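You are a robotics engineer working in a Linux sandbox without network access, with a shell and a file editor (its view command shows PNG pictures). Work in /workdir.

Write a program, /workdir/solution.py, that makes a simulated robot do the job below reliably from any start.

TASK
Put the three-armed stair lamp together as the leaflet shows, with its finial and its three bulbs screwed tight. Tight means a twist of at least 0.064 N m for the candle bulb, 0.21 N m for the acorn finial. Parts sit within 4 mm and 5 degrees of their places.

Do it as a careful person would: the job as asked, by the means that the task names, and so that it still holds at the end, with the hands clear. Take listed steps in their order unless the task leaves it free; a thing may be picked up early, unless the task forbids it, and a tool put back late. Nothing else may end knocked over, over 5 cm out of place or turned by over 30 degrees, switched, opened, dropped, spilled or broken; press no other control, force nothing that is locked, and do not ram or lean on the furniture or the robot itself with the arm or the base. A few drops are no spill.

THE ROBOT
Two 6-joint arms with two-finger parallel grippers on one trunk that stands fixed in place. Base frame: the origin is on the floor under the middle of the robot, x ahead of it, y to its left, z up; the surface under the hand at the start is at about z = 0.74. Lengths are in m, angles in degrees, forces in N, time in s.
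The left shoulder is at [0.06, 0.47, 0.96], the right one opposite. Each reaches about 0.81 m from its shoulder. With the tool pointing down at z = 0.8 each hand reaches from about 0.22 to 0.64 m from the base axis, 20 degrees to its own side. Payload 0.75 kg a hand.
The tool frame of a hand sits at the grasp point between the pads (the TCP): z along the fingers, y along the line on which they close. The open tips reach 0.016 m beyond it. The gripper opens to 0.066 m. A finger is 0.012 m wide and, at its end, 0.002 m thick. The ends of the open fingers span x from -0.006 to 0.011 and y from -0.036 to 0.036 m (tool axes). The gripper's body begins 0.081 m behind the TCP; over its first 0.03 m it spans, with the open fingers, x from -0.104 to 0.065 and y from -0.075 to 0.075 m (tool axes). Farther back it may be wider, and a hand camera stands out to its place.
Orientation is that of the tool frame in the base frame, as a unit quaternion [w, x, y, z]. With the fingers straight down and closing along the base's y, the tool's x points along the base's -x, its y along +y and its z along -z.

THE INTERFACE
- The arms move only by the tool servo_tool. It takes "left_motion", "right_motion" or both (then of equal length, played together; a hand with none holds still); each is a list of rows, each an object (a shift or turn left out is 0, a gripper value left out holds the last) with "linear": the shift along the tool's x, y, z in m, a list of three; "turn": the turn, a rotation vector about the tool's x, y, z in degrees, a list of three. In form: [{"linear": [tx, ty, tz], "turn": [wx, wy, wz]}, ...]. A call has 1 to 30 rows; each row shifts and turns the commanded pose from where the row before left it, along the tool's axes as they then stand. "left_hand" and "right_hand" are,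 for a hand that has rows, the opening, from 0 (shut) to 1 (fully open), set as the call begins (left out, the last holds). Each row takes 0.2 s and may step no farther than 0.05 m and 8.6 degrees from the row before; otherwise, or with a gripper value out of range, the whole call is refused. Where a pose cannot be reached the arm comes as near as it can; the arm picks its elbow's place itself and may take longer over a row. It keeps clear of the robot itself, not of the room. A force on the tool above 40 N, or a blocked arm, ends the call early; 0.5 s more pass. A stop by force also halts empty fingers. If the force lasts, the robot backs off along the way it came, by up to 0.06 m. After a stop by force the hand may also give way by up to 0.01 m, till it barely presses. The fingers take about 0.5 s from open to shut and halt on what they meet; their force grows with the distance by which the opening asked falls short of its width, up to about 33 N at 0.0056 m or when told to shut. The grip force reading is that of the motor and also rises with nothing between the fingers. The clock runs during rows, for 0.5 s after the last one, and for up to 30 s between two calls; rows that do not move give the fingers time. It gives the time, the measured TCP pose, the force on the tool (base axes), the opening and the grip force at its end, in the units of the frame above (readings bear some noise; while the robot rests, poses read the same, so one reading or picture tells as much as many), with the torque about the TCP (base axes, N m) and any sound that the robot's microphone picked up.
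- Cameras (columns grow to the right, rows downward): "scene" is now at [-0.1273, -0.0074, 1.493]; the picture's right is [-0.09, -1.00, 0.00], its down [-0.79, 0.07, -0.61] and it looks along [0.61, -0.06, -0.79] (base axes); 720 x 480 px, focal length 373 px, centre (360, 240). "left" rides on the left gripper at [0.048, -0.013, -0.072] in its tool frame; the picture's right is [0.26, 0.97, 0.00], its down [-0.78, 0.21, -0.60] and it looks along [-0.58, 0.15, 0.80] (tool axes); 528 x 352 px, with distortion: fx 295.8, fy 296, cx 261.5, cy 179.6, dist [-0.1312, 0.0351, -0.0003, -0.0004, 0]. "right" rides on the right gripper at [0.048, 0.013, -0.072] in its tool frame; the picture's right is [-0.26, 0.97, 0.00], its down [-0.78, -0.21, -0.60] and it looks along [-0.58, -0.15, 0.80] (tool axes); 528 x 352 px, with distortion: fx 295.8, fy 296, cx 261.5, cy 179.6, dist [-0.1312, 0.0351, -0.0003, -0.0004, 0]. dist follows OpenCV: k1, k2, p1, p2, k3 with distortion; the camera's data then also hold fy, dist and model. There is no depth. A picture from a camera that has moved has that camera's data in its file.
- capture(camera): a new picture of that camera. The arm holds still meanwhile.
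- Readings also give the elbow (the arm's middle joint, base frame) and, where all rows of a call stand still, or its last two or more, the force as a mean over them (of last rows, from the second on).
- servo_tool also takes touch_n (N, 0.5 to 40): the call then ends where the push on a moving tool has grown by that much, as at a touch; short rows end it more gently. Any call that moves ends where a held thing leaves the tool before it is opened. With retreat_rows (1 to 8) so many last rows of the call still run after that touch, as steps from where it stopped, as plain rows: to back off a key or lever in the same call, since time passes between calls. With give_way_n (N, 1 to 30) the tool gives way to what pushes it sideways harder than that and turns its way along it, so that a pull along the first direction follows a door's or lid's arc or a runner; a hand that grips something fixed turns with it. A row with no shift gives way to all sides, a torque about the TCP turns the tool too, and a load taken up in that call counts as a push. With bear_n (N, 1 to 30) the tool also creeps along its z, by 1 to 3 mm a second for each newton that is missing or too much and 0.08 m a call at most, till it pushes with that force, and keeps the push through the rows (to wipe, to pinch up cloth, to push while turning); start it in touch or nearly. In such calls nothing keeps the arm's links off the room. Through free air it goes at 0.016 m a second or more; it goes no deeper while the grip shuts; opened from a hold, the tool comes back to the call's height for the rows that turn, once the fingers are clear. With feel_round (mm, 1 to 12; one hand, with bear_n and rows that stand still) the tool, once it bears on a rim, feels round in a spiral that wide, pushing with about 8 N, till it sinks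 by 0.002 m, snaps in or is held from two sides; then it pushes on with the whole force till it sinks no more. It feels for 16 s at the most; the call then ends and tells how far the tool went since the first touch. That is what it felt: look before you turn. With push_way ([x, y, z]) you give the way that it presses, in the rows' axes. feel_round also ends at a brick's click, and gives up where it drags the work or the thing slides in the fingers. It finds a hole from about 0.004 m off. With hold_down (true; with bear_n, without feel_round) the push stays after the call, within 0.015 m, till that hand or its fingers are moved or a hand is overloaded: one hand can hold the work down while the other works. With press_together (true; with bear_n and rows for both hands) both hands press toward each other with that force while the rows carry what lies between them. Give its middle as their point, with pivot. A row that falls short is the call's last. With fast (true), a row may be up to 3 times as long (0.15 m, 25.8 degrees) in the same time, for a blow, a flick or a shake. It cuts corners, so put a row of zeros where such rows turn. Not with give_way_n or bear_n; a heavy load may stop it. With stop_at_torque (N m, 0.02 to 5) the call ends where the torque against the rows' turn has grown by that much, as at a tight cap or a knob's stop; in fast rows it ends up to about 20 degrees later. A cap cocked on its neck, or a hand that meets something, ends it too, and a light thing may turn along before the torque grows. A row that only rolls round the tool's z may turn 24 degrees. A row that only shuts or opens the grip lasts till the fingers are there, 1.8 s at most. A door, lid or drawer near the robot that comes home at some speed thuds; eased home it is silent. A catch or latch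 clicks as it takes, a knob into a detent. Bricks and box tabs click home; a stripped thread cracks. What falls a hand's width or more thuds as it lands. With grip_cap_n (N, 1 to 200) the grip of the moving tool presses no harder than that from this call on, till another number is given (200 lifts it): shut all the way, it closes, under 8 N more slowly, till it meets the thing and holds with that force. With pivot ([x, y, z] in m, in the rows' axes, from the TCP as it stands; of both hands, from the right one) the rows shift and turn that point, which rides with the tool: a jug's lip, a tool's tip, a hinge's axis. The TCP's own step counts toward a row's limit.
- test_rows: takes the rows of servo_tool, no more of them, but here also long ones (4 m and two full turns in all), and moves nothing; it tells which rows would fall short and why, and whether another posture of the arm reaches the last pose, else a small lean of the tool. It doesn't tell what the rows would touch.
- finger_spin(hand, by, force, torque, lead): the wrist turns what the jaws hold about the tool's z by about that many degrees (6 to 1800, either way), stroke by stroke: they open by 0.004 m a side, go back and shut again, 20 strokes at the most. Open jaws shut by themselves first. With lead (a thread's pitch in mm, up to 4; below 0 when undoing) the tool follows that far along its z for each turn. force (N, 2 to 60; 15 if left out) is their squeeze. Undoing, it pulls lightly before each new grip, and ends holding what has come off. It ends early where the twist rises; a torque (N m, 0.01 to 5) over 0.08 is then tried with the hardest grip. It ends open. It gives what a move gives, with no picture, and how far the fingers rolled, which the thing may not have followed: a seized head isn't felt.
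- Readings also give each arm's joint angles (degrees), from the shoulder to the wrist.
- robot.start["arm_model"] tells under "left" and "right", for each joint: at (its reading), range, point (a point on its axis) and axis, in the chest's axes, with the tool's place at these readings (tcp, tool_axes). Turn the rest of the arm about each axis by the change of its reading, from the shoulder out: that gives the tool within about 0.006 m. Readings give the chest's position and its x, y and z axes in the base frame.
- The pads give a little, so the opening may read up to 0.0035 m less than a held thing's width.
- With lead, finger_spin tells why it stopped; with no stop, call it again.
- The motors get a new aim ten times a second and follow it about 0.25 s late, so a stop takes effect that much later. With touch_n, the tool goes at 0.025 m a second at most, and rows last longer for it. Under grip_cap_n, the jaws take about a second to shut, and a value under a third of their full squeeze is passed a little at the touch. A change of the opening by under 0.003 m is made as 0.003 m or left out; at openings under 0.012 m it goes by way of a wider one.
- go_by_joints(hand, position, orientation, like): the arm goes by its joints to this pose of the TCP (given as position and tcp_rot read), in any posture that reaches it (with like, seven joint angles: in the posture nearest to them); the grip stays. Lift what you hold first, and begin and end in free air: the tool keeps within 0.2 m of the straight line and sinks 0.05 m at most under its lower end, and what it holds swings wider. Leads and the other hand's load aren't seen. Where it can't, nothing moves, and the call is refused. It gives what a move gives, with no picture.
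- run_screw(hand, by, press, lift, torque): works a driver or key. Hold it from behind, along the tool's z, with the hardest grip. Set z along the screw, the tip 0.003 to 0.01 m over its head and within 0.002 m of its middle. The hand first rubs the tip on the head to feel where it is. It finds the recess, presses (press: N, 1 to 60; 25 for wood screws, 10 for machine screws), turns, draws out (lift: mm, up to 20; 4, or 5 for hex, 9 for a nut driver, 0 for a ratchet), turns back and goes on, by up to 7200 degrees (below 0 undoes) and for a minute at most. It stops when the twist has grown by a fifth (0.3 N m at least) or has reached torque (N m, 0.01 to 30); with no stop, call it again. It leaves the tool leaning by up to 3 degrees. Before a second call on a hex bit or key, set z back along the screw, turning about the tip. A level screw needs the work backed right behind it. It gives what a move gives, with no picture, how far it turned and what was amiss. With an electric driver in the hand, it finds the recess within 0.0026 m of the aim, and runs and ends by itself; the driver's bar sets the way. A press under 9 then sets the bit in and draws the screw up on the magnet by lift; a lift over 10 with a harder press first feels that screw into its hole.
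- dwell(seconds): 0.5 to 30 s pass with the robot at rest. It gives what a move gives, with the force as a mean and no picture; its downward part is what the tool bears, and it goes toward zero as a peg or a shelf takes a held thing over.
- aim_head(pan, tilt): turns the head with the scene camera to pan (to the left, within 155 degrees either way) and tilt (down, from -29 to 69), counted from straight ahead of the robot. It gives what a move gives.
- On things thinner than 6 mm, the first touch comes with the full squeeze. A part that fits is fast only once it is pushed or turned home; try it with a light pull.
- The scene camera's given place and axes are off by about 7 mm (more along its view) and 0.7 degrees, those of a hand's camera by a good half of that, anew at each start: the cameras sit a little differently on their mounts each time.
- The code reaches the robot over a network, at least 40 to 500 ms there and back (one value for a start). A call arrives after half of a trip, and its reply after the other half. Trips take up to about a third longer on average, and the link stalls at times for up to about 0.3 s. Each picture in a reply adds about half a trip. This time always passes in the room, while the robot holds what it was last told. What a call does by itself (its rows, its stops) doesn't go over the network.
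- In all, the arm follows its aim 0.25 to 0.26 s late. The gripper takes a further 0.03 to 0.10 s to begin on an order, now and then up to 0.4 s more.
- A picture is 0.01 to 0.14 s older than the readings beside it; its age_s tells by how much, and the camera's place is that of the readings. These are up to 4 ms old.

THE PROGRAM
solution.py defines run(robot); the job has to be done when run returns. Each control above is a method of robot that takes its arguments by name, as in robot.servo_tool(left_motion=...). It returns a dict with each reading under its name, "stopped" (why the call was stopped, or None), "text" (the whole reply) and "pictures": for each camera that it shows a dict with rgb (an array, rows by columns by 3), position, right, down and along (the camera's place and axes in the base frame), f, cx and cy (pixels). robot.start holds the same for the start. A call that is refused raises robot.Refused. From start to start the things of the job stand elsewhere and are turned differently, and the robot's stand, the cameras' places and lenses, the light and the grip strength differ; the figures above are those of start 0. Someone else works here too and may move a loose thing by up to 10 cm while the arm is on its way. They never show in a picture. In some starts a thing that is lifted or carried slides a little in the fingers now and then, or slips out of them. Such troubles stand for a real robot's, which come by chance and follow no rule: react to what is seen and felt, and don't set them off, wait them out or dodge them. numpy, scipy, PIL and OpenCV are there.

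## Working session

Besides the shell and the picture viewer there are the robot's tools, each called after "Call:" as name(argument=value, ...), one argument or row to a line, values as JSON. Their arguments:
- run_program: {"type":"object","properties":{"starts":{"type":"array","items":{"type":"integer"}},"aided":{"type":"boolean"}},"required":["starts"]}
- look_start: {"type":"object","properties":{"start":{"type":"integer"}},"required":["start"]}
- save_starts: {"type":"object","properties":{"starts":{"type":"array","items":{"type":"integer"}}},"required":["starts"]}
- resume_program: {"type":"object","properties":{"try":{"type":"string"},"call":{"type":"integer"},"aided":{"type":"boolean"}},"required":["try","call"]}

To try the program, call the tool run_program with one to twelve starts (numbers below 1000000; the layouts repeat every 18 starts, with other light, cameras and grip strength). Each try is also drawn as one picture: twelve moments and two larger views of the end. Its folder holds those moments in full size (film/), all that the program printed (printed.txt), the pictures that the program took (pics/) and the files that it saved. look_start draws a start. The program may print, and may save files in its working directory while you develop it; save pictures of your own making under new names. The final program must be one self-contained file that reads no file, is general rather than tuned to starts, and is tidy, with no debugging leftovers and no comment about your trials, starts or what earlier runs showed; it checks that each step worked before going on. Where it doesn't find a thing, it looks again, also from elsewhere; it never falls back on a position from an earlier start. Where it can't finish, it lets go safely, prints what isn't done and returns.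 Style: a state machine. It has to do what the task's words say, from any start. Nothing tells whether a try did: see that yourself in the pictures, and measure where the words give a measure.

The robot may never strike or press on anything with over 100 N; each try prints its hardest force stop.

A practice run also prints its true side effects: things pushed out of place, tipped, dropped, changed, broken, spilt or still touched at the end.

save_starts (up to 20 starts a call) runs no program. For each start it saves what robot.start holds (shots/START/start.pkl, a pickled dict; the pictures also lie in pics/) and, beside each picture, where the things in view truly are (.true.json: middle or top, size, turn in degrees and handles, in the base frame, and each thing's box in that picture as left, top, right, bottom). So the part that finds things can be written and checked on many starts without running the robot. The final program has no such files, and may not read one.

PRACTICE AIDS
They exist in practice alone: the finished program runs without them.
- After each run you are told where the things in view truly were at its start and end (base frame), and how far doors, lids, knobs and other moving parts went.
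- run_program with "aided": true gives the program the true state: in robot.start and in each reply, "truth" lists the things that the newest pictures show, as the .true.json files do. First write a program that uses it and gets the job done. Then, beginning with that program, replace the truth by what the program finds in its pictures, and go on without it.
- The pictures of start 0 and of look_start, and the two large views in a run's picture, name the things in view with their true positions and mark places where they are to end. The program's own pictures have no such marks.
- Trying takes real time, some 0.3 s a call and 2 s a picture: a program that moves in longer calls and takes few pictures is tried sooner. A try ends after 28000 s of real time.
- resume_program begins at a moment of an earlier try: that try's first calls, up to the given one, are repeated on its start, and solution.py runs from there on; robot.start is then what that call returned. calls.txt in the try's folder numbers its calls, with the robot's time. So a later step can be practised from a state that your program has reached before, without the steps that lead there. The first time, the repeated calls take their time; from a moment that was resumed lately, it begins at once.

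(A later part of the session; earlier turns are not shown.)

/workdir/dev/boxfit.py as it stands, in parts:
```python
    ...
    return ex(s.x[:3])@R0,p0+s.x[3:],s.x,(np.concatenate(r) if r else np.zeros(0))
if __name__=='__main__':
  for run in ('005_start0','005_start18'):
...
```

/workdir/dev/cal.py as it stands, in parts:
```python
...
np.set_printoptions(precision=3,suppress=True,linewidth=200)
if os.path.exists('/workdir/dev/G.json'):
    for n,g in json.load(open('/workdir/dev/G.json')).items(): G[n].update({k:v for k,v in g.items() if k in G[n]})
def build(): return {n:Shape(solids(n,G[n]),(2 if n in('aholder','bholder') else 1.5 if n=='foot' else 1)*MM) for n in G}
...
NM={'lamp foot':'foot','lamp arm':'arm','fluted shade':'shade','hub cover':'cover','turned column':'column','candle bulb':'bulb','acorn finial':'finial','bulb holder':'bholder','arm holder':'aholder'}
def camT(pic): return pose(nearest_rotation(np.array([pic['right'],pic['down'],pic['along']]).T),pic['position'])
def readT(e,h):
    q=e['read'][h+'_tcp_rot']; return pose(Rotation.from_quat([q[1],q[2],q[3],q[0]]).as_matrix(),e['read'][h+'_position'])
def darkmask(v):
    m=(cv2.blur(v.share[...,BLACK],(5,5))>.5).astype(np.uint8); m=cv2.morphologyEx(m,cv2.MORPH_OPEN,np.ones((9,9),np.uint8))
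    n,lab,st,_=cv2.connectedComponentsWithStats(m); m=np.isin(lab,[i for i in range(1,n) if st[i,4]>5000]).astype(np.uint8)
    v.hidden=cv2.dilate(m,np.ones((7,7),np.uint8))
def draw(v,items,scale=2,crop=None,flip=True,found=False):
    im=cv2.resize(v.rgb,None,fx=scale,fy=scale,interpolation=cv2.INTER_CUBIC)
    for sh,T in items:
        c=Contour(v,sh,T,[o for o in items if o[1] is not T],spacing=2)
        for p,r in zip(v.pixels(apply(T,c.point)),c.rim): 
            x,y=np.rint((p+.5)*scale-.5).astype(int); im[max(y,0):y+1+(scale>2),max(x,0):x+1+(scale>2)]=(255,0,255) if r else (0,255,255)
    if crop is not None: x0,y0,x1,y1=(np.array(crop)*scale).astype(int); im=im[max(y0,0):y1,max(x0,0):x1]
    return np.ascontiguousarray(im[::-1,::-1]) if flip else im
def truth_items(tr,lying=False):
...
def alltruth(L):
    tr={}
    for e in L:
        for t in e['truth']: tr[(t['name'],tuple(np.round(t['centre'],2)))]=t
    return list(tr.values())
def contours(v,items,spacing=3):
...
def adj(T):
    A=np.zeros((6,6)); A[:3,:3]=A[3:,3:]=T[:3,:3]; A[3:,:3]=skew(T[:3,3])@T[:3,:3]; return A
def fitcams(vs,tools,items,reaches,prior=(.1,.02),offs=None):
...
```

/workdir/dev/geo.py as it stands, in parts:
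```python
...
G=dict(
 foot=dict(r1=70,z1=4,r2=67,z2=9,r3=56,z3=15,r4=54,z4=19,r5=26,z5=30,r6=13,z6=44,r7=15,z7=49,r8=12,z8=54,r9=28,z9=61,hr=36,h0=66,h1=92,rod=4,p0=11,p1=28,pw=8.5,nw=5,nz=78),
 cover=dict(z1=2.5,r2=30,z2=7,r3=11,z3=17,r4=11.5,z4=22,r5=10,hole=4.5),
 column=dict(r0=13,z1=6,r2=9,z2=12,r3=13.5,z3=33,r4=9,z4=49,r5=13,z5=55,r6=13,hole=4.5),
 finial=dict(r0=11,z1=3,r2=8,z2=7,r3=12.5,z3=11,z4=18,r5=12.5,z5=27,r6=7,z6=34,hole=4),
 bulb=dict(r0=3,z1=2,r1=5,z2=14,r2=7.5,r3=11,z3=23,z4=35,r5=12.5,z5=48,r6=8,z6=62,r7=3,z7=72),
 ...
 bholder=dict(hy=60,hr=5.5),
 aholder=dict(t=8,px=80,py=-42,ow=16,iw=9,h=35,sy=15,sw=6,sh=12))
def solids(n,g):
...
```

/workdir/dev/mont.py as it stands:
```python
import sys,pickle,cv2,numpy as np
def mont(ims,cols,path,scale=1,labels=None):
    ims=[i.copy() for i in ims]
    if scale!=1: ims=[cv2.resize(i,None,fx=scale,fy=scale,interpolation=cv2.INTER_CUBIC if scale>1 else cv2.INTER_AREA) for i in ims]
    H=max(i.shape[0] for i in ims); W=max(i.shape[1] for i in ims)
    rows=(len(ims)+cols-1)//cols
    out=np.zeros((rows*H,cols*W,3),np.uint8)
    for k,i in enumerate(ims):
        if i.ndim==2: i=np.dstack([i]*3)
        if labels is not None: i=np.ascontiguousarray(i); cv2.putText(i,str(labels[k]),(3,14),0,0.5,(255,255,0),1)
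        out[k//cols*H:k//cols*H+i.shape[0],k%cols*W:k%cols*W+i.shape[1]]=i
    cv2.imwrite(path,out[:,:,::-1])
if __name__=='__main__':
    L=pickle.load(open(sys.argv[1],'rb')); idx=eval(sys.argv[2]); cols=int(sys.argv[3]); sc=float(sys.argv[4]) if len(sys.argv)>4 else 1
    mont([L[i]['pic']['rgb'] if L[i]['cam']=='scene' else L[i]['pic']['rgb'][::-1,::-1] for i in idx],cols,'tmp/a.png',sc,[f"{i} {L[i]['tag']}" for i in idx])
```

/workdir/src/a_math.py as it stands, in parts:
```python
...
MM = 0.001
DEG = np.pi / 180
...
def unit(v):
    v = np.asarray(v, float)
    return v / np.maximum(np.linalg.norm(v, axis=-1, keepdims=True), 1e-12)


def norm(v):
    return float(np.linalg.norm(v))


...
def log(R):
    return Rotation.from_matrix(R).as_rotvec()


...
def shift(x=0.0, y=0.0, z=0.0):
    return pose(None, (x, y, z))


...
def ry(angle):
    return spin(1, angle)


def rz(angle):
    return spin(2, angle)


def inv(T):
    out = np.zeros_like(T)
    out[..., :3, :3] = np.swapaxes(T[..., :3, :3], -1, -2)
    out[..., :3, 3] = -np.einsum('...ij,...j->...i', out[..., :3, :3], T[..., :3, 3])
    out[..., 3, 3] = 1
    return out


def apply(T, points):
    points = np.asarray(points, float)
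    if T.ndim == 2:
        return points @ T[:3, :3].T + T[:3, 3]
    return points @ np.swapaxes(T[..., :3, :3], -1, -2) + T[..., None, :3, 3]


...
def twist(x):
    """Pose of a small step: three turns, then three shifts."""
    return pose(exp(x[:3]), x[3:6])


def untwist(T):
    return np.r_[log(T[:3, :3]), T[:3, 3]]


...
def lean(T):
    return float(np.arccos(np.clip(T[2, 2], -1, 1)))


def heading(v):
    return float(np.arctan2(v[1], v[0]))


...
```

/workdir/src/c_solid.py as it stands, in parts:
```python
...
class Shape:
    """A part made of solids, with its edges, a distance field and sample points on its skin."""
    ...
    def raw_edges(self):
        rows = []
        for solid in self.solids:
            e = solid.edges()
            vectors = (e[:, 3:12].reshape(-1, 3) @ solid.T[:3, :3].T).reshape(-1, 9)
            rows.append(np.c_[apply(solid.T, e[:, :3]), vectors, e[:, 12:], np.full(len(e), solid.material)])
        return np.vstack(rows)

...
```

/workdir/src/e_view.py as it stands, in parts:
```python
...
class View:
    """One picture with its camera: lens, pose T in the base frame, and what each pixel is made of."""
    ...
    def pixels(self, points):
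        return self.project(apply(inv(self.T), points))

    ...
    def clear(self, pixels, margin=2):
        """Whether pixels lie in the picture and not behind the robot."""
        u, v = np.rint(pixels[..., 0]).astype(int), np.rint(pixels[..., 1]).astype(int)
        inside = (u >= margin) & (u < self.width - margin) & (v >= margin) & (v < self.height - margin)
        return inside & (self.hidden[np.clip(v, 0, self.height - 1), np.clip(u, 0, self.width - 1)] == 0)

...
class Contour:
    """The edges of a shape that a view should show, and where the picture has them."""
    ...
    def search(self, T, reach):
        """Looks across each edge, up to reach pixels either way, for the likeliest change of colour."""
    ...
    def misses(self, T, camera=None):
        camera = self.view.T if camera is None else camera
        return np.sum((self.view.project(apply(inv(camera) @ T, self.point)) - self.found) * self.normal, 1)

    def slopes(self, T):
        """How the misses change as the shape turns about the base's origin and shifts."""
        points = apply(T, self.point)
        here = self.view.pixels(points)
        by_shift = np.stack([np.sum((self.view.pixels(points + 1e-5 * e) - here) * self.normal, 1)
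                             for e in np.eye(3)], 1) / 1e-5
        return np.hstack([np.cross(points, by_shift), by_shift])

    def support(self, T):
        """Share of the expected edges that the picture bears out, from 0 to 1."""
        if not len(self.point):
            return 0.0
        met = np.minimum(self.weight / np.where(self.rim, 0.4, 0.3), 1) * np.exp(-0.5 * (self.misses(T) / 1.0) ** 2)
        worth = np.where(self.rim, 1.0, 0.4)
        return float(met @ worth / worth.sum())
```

View /workdir/tmp/a.png

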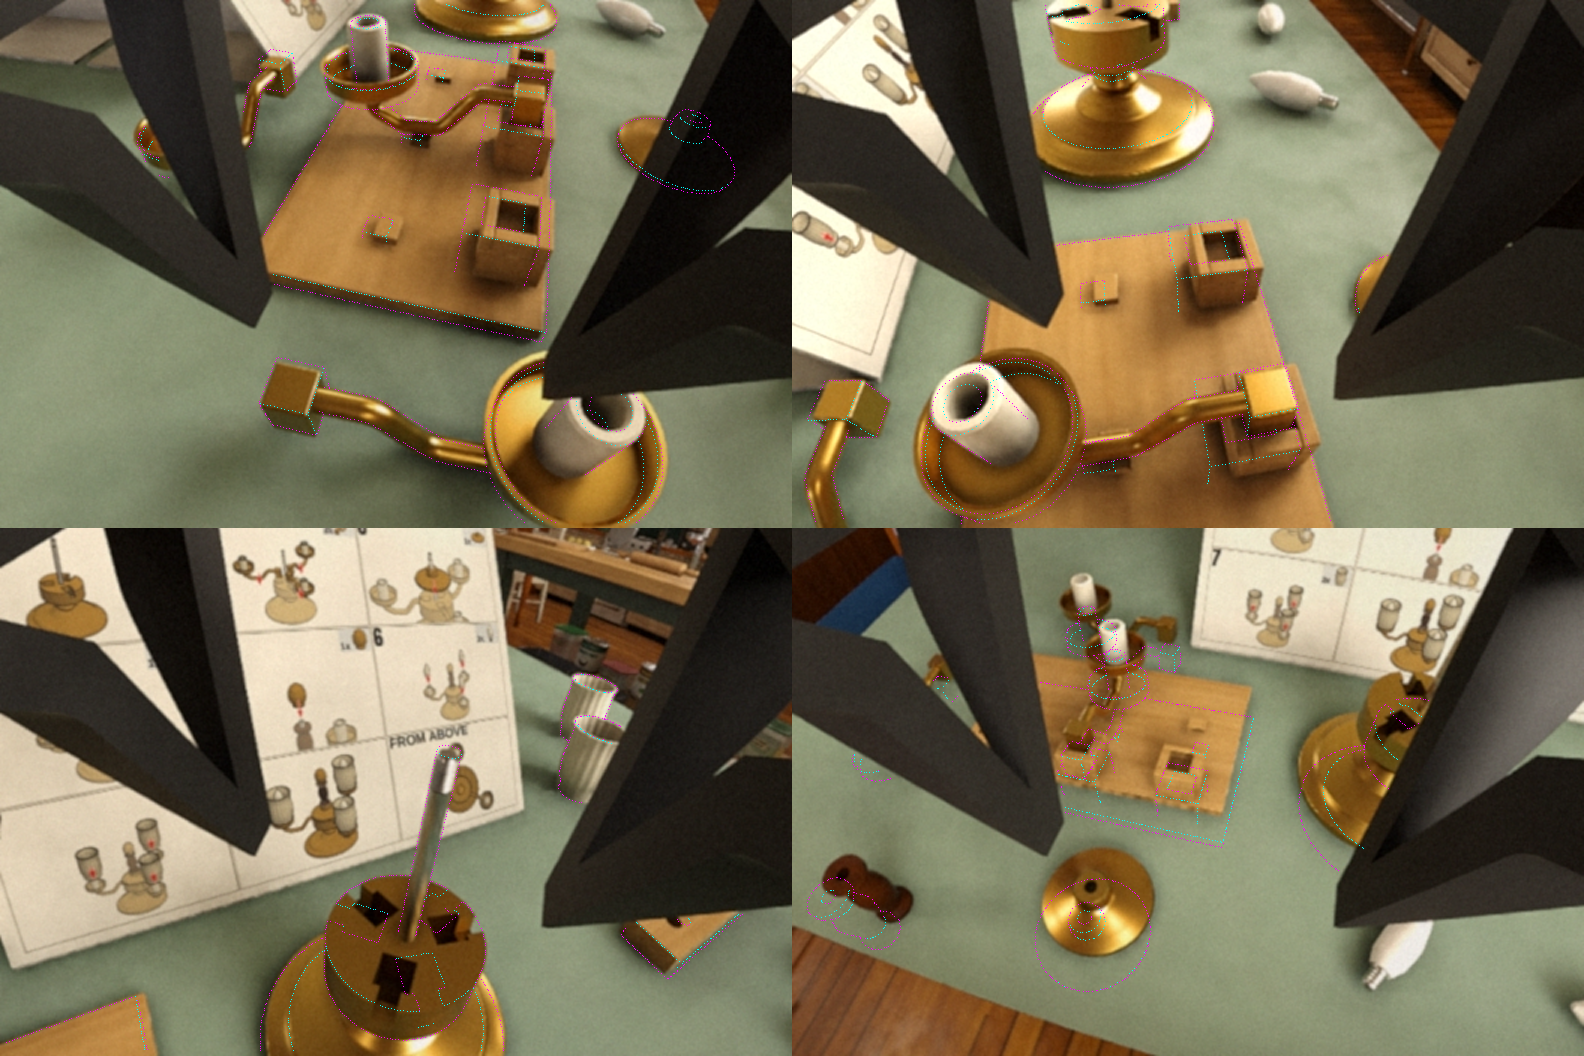

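```bash
cd /workdir; sed -i 's/^SLOT0=0/SLOT0=np.pi\/2/; s/py=-42,ow=16,iw=9,h=35,sy=15/py=-50,ow=15,iw=9,h=35,sy=10/' dev/geo.py
cat >> dev/cal.py <<'E'
def score(v,items):
    cs=contours(v,items); n=0;s=0
    for k,c in cs: c.search(items[k][1],3); s+=c.support(items[k][1])*len(c.point); n+=len(c.point)
    return s/max(n,1),n
def multistart(v,Tt,items,tries=((0,0,0),(0,3,0),(0,-3,0),(3,0,0),(-3,0,0))):
    T0=v.T.copy(); best=None
    for t in tries:
        W=Tt@shift(0,0,-.1)
        v.T=W@twist(np.r_[np.array(t)*DEG,0,0,0])@inv(W)@T0
        fitcams([v],[Tt],items,[20,20,14,14,9,9,6,6,4,4,3,3],(.03,.008))
        s=score(v,items)
        if best is None or s[0]>best[0][0]: best=(s,v.T.copy())
    v.T=best[1]; return best[0]
E
cat > dev/c2.py <<'E'
exec(open('/workdir/dev/cal.py').read())
run=sys.argv[1]
L=pickle.load(open(f'runs/{run}/log.pkl','rb')); items=truth_items(alltruth(L))
OFF={'left':[.4,-2.6,-.6,-2,1,-2],'right':[-.3,-.3,3.8,-2,1,2]}
res={}
for i,e in enumerate(L):
    h=e['cam']
    if h=='scene' or i>34: continue
    if run[:3]=='004' and 22<i<28 or run[:3]=='004' and i>37: continue
    Tt=readT(e,h); X=twist(np.array(OFF[h])*([DEG]*3+[MM]*3))
    v=View(e['pic'],Tt@X@inv(Tt)@camT(e['pic'])); darkmask(v)
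    s=multistart(v,Tt,items); res[run,i]=(v.T,s)
    x=untwist(inv(Tt)@v.T@inv(camT(e['pic']))@Tt)
    print(i,h[0],'%.2f %4d'%s,(x[:3]/DEG).round(1),(x[3:]/MM).round(0),np.delete(e['read'][h+'_joint angles'],2).round())
pickle.dump(res,open(f'dev/cams_{run}.pkl','wb'))
E
(python3 dev/c2.py 005_start18 > tmp/o18.txt; python3 dev/c2.py 004_start0 > tmp/o4.txt) & time python3 dev/c2.py 005_start0; wait
```

```text
1 l 0.58  968 [ 2.3 -1.  -1.6] [-1.  1. -2.] [ 21.  -3. 141.  -0.  42.   0.]
2 l 0.59  436 [ 0.2 -0.5 -2. ] [-1. -2. -8.] [  2.  22. 104.  -0.  54.   0.]
3 l 0.50 1015 [ 1.3 -3.9 -1.4] [ 0.  0. -1.] [  2.  22. 104.  -0.  54. -45.]
4 l 0.48 1550 [-0.4 -3.1 -0.8] [-2.  2. -4.] [  2.  22. 104.  -0.  54. -89.]
5 l 0.50  445 [ 1.8  3.3 -0.9] [-5.  1. -3.] [  2.  22. 104.  -0.  54.  90.]
6 l 0.50  391 [-4.1 -1.8 -2. ] [-1. 16. -6.] [  2.  10. 141.   1. -10.  -1.]
7 l 0.52 1080 [ 2.7 -0.8 -0.9] [-1.  1. -5.] [24. 27. 92.  0. 62. -0.]
8 l 0.51 1287 [-1.5 -2.5 -0.8] [-4. -2. -4.] [ 24.  27.  92.  -0.  62. -90.]
9 l 0.54 1120 [ 1.2  2.6 -0.7] [-3.  4. -4.] [24. 27. 92.  0. 62. 90.]
10 l 0.45 1308 [-1.7 -3.  -0.9] [ -2.   7. -10.] [   9.   22.  107.   39.   50. -101.]
11 l 0.48  561 [ 2.6 -3.2 -3. ] [ 3.  7. -7.] [16. 31. 91.  0. 39. -0.]
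12 l 0.40  670 [ 0.4 -3.7 -4.3] [ 4. 13. -7.] [ 16.  26. 111.  -2.   5.   2.]
13 l 0.56 1009 [-2.9 -0.6 -1.8] [-1. 14. -6.] [ 40.   2. 161.  -0. -28.   1.]
14 l 0.61  708 [ 2.9 -0.5 -0.8] [-4.  5. -1.] [45. 27. 76. -0. 58.  0.]
15 l 0.59  772 [ 1.   1.  -2.4] [-8. 12. -4.] [ 45.  21. 104.   1.  17.  -1.]
16 l 0.45  632 [-0.8  1.3 -2.8] [-9. 18. -4.] [ 45.  20. 120.   1. -13.  -1.]
17 l 0.63  549 [-0.1 -2.1 -1.1] [-8. 10. -6.] [ 33.  24.  98.  44.  37. -72.]
18 l 0.53  813 [-0.6  1.4 -2.8] [-3.  9.  1.] [ 57.  24.  97. -44.  38.  72.]
19 l 0.69  427 [ 1.5 -0.  -1.8] [-5.  9. -3.] [45. 15. 98. -1. 29.  1.]
20 l 0.56 1100 [2.5 2.2 0.1] [ 2.  3. -5.] [53. 11. 94.  0. 77. 53.]
21 l 0.62 1285 [ 2.7 -2.   0.1] [-1. -4. -4.] [ 36. -10. 114.  -0.  77. -24.]
22 l 0.49  989 [ 0.9 -2.5 -1.5] [-6.  0. -8.] [ 24. -26. 132.  22.  52. -47.]
23 r 0.77  591 [0.4 0.3 3.8] [-0.  2. -3.] [30. 28. 97.  0. 56. -0.]
24 r 0.81  389 [0.5 0.8 3.9] [-2.  1. -3.] [ 30.  28.  97.  -0.  56. -60.]
25 r 0.54  561 [ 0.  -0.1  3.6] [ 1. -1. -0.] [  4.  16. 107.  -0.  58.  -0.]
26 r 0.55  592 [ 0.1 -0.1  3.7] [ 0. -0.  0.] [  4.  16. 107.  -0.  58. -44.]
27 r 0.68  409 [-0.5 -0.1  3.5] [0. 0. 1.] [  4.   3. 135.   1.  14.  -2.]
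28 r 0.65  369 [-0.8  0.1  3.2] [-0.  2.  2.] [  5.   4. 158.  -0. -31.  -0.]
29 r 0.54  453 [-0.  -0.4  3.7] [ 1. -1. -0.] [ 4. 28. 85.  0. 83.  0.]
30 r 0.62  630 [-0.3  0.   3.7] [-0.  0. -2.] [ 45.  10. 103.  -0.  49.   0.]
31 r 0.54 1092 [-0.6  0.8  3.6] [-7.  0. -1.] [50. 29. 81.  0. 37. -0.]
32 r 0.52 1112 [-0.7  0.8  3.8] [-8.  0.  2.] [ 45.  27. 104. -69. -13.  59.]
33 r 0.76  454 [-0.  -0.3  3.8] [ 0. -2. -0.] [ 36. -10. 114.  -0.  77.  36.]
34 r 0.58  690 [-0.6  1.3  3.5] [-8.  3. -4.] [  25.   -0.  127.   70.   52. -111.]
real	0m34.777s
user	0m34.419s
sys	0m0.096s
```

```bash
cd /workdir; cat > dev/c3.py <<'E'
exec(open('/workdir/dev/cal.py').read())
V=[]
st=pickle.load(open('dev/c3.pkl','rb')) if os.path.exists('dev/c3.pkl') else None
for run in('005_start0','005_start18','004_start0'):
    L=pickle.load(open(f'runs/{run}/log.pkl','rb')); cams=pickle.load(open(f'dev/cams_{run}.pkl','rb'))
    if run=='005_start0': TR=alltruth(L); items=truth_items(TR)
    for (r,i),(T,s) in cams.items():
        if s[0]<.42 or s[1]<150: continue
        if run[:3]=='004' and 18<i<28: continue
        v=View(L[i]['pic'],st['cams'].get((r,i),T) if st else T); darkmask(v); v.key=(r,i); v.e=L[i]; v.T0=T
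        v.nofoot=run[:3]=='004' and i>18
        V.append(v)
prior=[T.copy() for n,T in items]
if st: items=st['items']
else:
  for t in TR:
    n=NM.get(t['name'])
    if n in('bulb','finial'):
        vs=sorted([v for v in V if v.clear(v.pixels(np.array(t['centre'])),25) and apply(inv(v.T),t['centre'])[2]>0],key=lambda v:norm(v.T[:3,3]-t['centre']))[:4]
        def sc(T):
            s=0
            for v in vs:
                c=Contour(v,SH[n],T); c.search(T,5); s+=c.weight.sum()
            return s
        items.append([n,max([shift(*t['centre'])@rz(y*DEG)@ry(a*DEG)@shift(*-SH[n].centre) for y in range(0,360,6) for a in((86,94) if n=='bulb' else (90,))],key=sc)])
        print(n,t['yaw'],heading(items[-1][1][:3,2])/DEG,lean(items[-1][1])/DEG)
def params(): return [(n,k) for n in G for k in G[n]]
def run(reaches):
  global SH
  G0={n:dict(G[n]) for n in G}
  for reach in reaches:
    P=params(); nv,ni=len(V),len(items); N=6*nv+6*ni+len(P); H=np.zeros((N,N)); g=np.zeros(N)
    D={}
    for n in G:
        base=SH[n].raw_edges()[:,:3]; D[n]=[]
        for k in G[n]:
            s=Shape.__new__(Shape); s.solids=solids(n,{**G[n],k:G[n][k]+1e-6}); e=s.raw_edges()[:,:3]
            D[n].append(((e-base)/1e-6)[SH[n].kept] if len(e)==len(base) else 0*SH[n].point)
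        D[n]=np.stack(D[n],2)
    tot=[];per={n:[] for n in G}
    for a,v in enumerate(V):
        for k,c in contours(v,items):
            n,T=items[k]
            if n=='foot' and v.nofoot: continue
            c.search(T,reach); r=c.misses(T); J=c.slopes(T); per[n].append((c.support(T),len(r)))
            Jp=np.einsum('ni,nik->nk',J[:,3:]@T[:3,:3],D[n][c.index])
            w=c.weight/(1+(r/max(.6,reach/3))**2)/4
            o=6*nv+6*ni+P.index((n,list(G[n])[0]))
            ix=np.r_[6*a:6*a+6,6*nv+6*k:6*nv+6*k+6,o:o+len(G[n])]
            JJ=np.hstack([-J@adj(v.T),J@adj(T@shift(*SH[n].centre)),Jp])
            H[np.ix_(ix,ix)]+=JJ.T@(JJ*w[:,None]); g[ix]-=JJ.T@(w*r)
        ix=np.r_[6*a:6*a+6]; W=np.r_[[1/.02**2]*3,[1/.005**2]*3]; H[ix,ix]+=W; g[ix]-=W*untwist(inv(v.T0)@v.T)
    for k,(n,T) in enumerate(items):
        ix=6*nv+6*k+np.arange(6); C=shift(*SH[n].centre)
        if k<len(prior):
            W=1/np.array([.0002,.0002,.005,.0003,.0003,.00003] if n!='arm' else [.005,.005,.005,.0005,.0005,.0005])**2
            H[ix,ix]+=W; g[ix]-=W*untwist(inv(prior[k]@C)@T@C)
        else: H[ix,ix]+=1/np.array([.05,.05,.001,.002,.002,.002])**2
    for j,(n,k) in enumerate(P):
        o=6*nv+6*ni+j; H[o,o]+=1/.7**2
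    x=np.linalg.solve(H,g)
    for a,v in enumerate(V): v.T=v.T@twist(x[6*a:6*a+6])
    for k,it in enumerate(items):
        C=shift(*SH[it[0]].centre); it[1]=it[1]@C@twist(x[6*nv+6*k:6*nv+6*k+6])@inv(C)
    for j,(n,k) in enumerate(P): G[n][k]=round(G[n][k]+float(np.clip(x[6*nv+6*ni+j],-1.5,1.5)),3)
    SH=build()
    print(reach,{n:round(sum(s*m for s,m in p)/sum(m for s,m in p),2) for n,p in per.items() if p},flush=True)
  json.dump(G,open('dev/G.json','w')); pickle.dump(dict(cams={v.key:v.T for v in V},items=items),open('dev/c3.pkl','wb'))
  for n in G: print(n,' '.join(f'{k}={x:.1f}' for k,x in G[n].items()))
def best(n,count,which=0,size=390):
    out=[]
    cand=[]
    for v in V:
        if n=='foot' and v.nofoot: continue
        for m,T in items:
            if m!=n: continue
            p=apply(T,SH[n].centre)
            if apply(inv(v.T),p)[2]>0 and v.clear(v.pixels(p),20): cand.append((len(Contour(v,SH[n],T).point),v,T))
    cand.sort(key=lambda c:-c[0]); used=[]
    for cnt,v,T in cand:
        d=unit(apply(inv(T),v.T[:3,3])-SH[n].centre)
        if n not in('arm','foot','aholder'): d=np.array([np.hypot(*d[:2]),0,d[2]])
        if any(d@u>.96 for u in used): continue
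        used.append(d); px=v.pixels(apply(T,SH[n].point[::5])); lo=np.maximum(px.min(0)-4,0); hi=np.minimum(px.max(0)+4,[528,352])
        out.append(draw(v,[(SH[n],T)],size/(hi-lo).max(),np.r_[lo,hi]))
        if len(out)==count: break
    return out
if __name__=='__main__': run(eval(sys.argv[1]))
E
time python3 dev/c3.py "[8,8,6,6,5,4,4,3,3]"
```

```text
bulb -142.0 -23.999999999999996 86.0
bulb -102.0 78.0 86.0
bulb -106.0 144.0 94.0
finial -31.0 -30.00000000000003 90.0
8 {'foot': 0.51, 'cover': 0.57, 'column': 0.55, 'finial': 0.39, 'bulb': 0.34, 'shade': 0.53, 'arm': 0.38, 'bholder': 0.79, 'aholder': 0.64}
8 {'foot': 0.54, 'cover': 0.7, 'column': 0.75, 'finial': 0.53, 'bulb': 0.59, 'shade': 0.62, 'arm': 0.48, 'bholder': 0.83, 'aholder': 0.69}
6 {'foot': 0.66, 'cover': 0.75, 'column': 0.81, 'finial': 0.76, 'bulb': 0.67, 'shade': 0.67, 'arm': 0.6, 'bholder': 0.85, 'aholder': 0.71}
6 {'foot': 0.74, 'cover': 0.77, 'column': 0.84, 'finial': 0.78, 'bulb': 0.68, 'shade': 0.68, 'arm': 0.68, 'bholder': 0.85, 'aholder': 0.72}
5 {'foot': 0.75, 'cover': 0.77, 'column': 0.85, 'finial': 0.79, 'bulb': 0.7, 'shade': 0.69, 'arm': 0.71, 'bholder': 0.85, 'aholder': 0.73}
4 {'foot': 0.78, 'cover': 0.77, 'column': 0.86, 'finial': 0.81, 'bulb': 0.72, 'shade': 0.69, 'arm': 0.73, 'bholder': 0.86, 'aholder': 0.74}
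4 {'foot': 0.77, 'cover': 0.78, 'column': 0.86, 'finial': 0.81, 'bulb': 0.72, 'shade': 0.69, 'arm': 0.73, 'bholder': 0.86, 'aholder': 0.74}
3 {'foot': 0.79, 'cover': 0.78, 'column': 0.86, 'finial': 0.81, 'bulb': 0.72, 'shade': 0.69, 'arm': 0.74, 'bholder': 0.86, 'aholder': 0.74}
3 {'foot': 0.78, 'cover': 0.78, 'column': 0.86, 'finial': 0.81, 'bulb': 0.73, 'shade': 0.7, 'arm': 0.74, 'bholder': 0.86, 'aholder': 0.74}
foot r1=69.6 z1=6.6 r2=70.2 z2=7.1 r3=55.8 z3=15.9 r4=55.7 z4=15.8 r5=21.8 z5=25.8 r6=14.8 z6=38.5 r7=15.5 z7=47.7 r8=12.4 z8=54.2 r9=30.2 z9=55.7 hr=37.9 h0=61.2 h1=87.4 rod=3.8 p0=12.7 p1=28.7 pw=8.0 nw=4.8 nz=75.4
cover z1=4.5 r2=30.0 z2=7.1 r3=12.4 z3=14.9 r4=12.7 z4=23.3 r5=11.0 hole=4.3
column r0=13.9 z1=3.6 r2=9.6 z2=10.5 r3=12.7 z3=33.8 r4=8.6 z4=50.3 r5=13.1 z5=55.8 r6=13.9 hole=4.3
finial r0=9.7 z1=3.8 r2=6.6 z2=5.8 r3=13.4 z3=10.1 z4=19.5 r5=11.8 z5=28.8 r6=7.5 z6=34.0 hole=4.2
bulb r0=2.6 z1=1.0 r1=4.3 z2=14.0 r2=7.7 r3=12.3 z3=23.7 z4=37.4 r5=12.5 z5=45.6 r6=8.8 z6=60.6 r7=3.0 z7=70.6
shade r0=22.8 z1=9.6 r1=23.2 r2=27.3 z2=21.3 r3=29.0 z3=34.0 r4=28.5 z4=53.9 r5=27.2 z5=65.2 r6=29.6 wall=2.7
arm bx0=-96.0 bx1=-80.4 bw=7.8 bz0=-51.0 bz1=-30.2 tr=4.1 tz=-35.6 x1=-60.5 x2=-42.0 z2=-58.9 x3=-16.7 z3=-60.0 x4=-1.3 z4=-52.1 cr=26.8 c0=-30.2 c1=-21.5 cb=-42.6 sr=10.5 hole=6.5 cw=1.8 cf=-33.6
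bholder hy=58.0 hr=6.4
aholder t=6.8 px=80.0 py=-49.8 ow=15.1 iw=9.0 h=34.1 sy=9.2 sw=6.1 sh=11.5
real	0m51.414s
user	0m50.782s
sys	0m0.723s
```

```bash
cd /workdir; cat > dev/c4.py <<'E'
__name__='x'
exec(open('/workdir/dev/c3.py').read())
out=[]
for n,c in eval(sys.argv[1]): out+=best(n,c)
mont(out,4,'tmp/a.png')
E
python3 dev/c4.py "[('foot',4),('arm',8)]"
```

```text
(no output)
```

View /workdir/tmp/a.png

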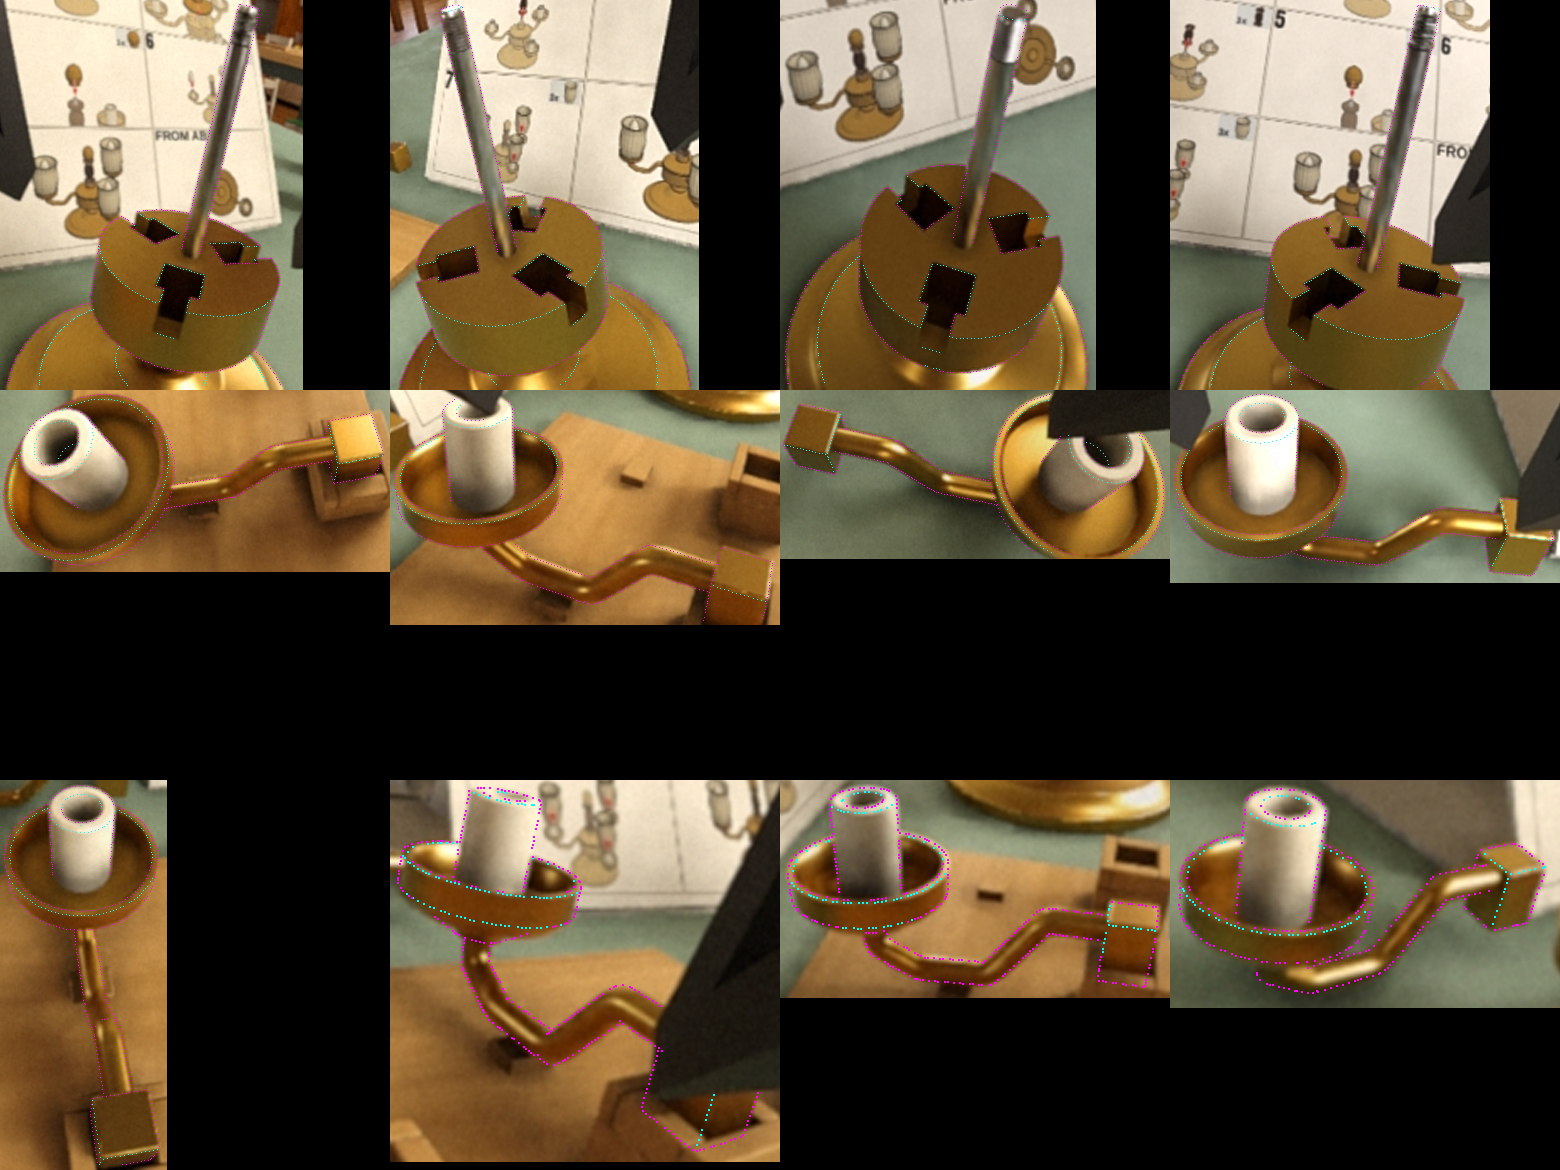

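```bash
cd /workdir; python3 dev/c4.py "[('bulb',3),('finial',3),('shade',3),('cover',2),('column',1)]"
```

```text
(no output)
```

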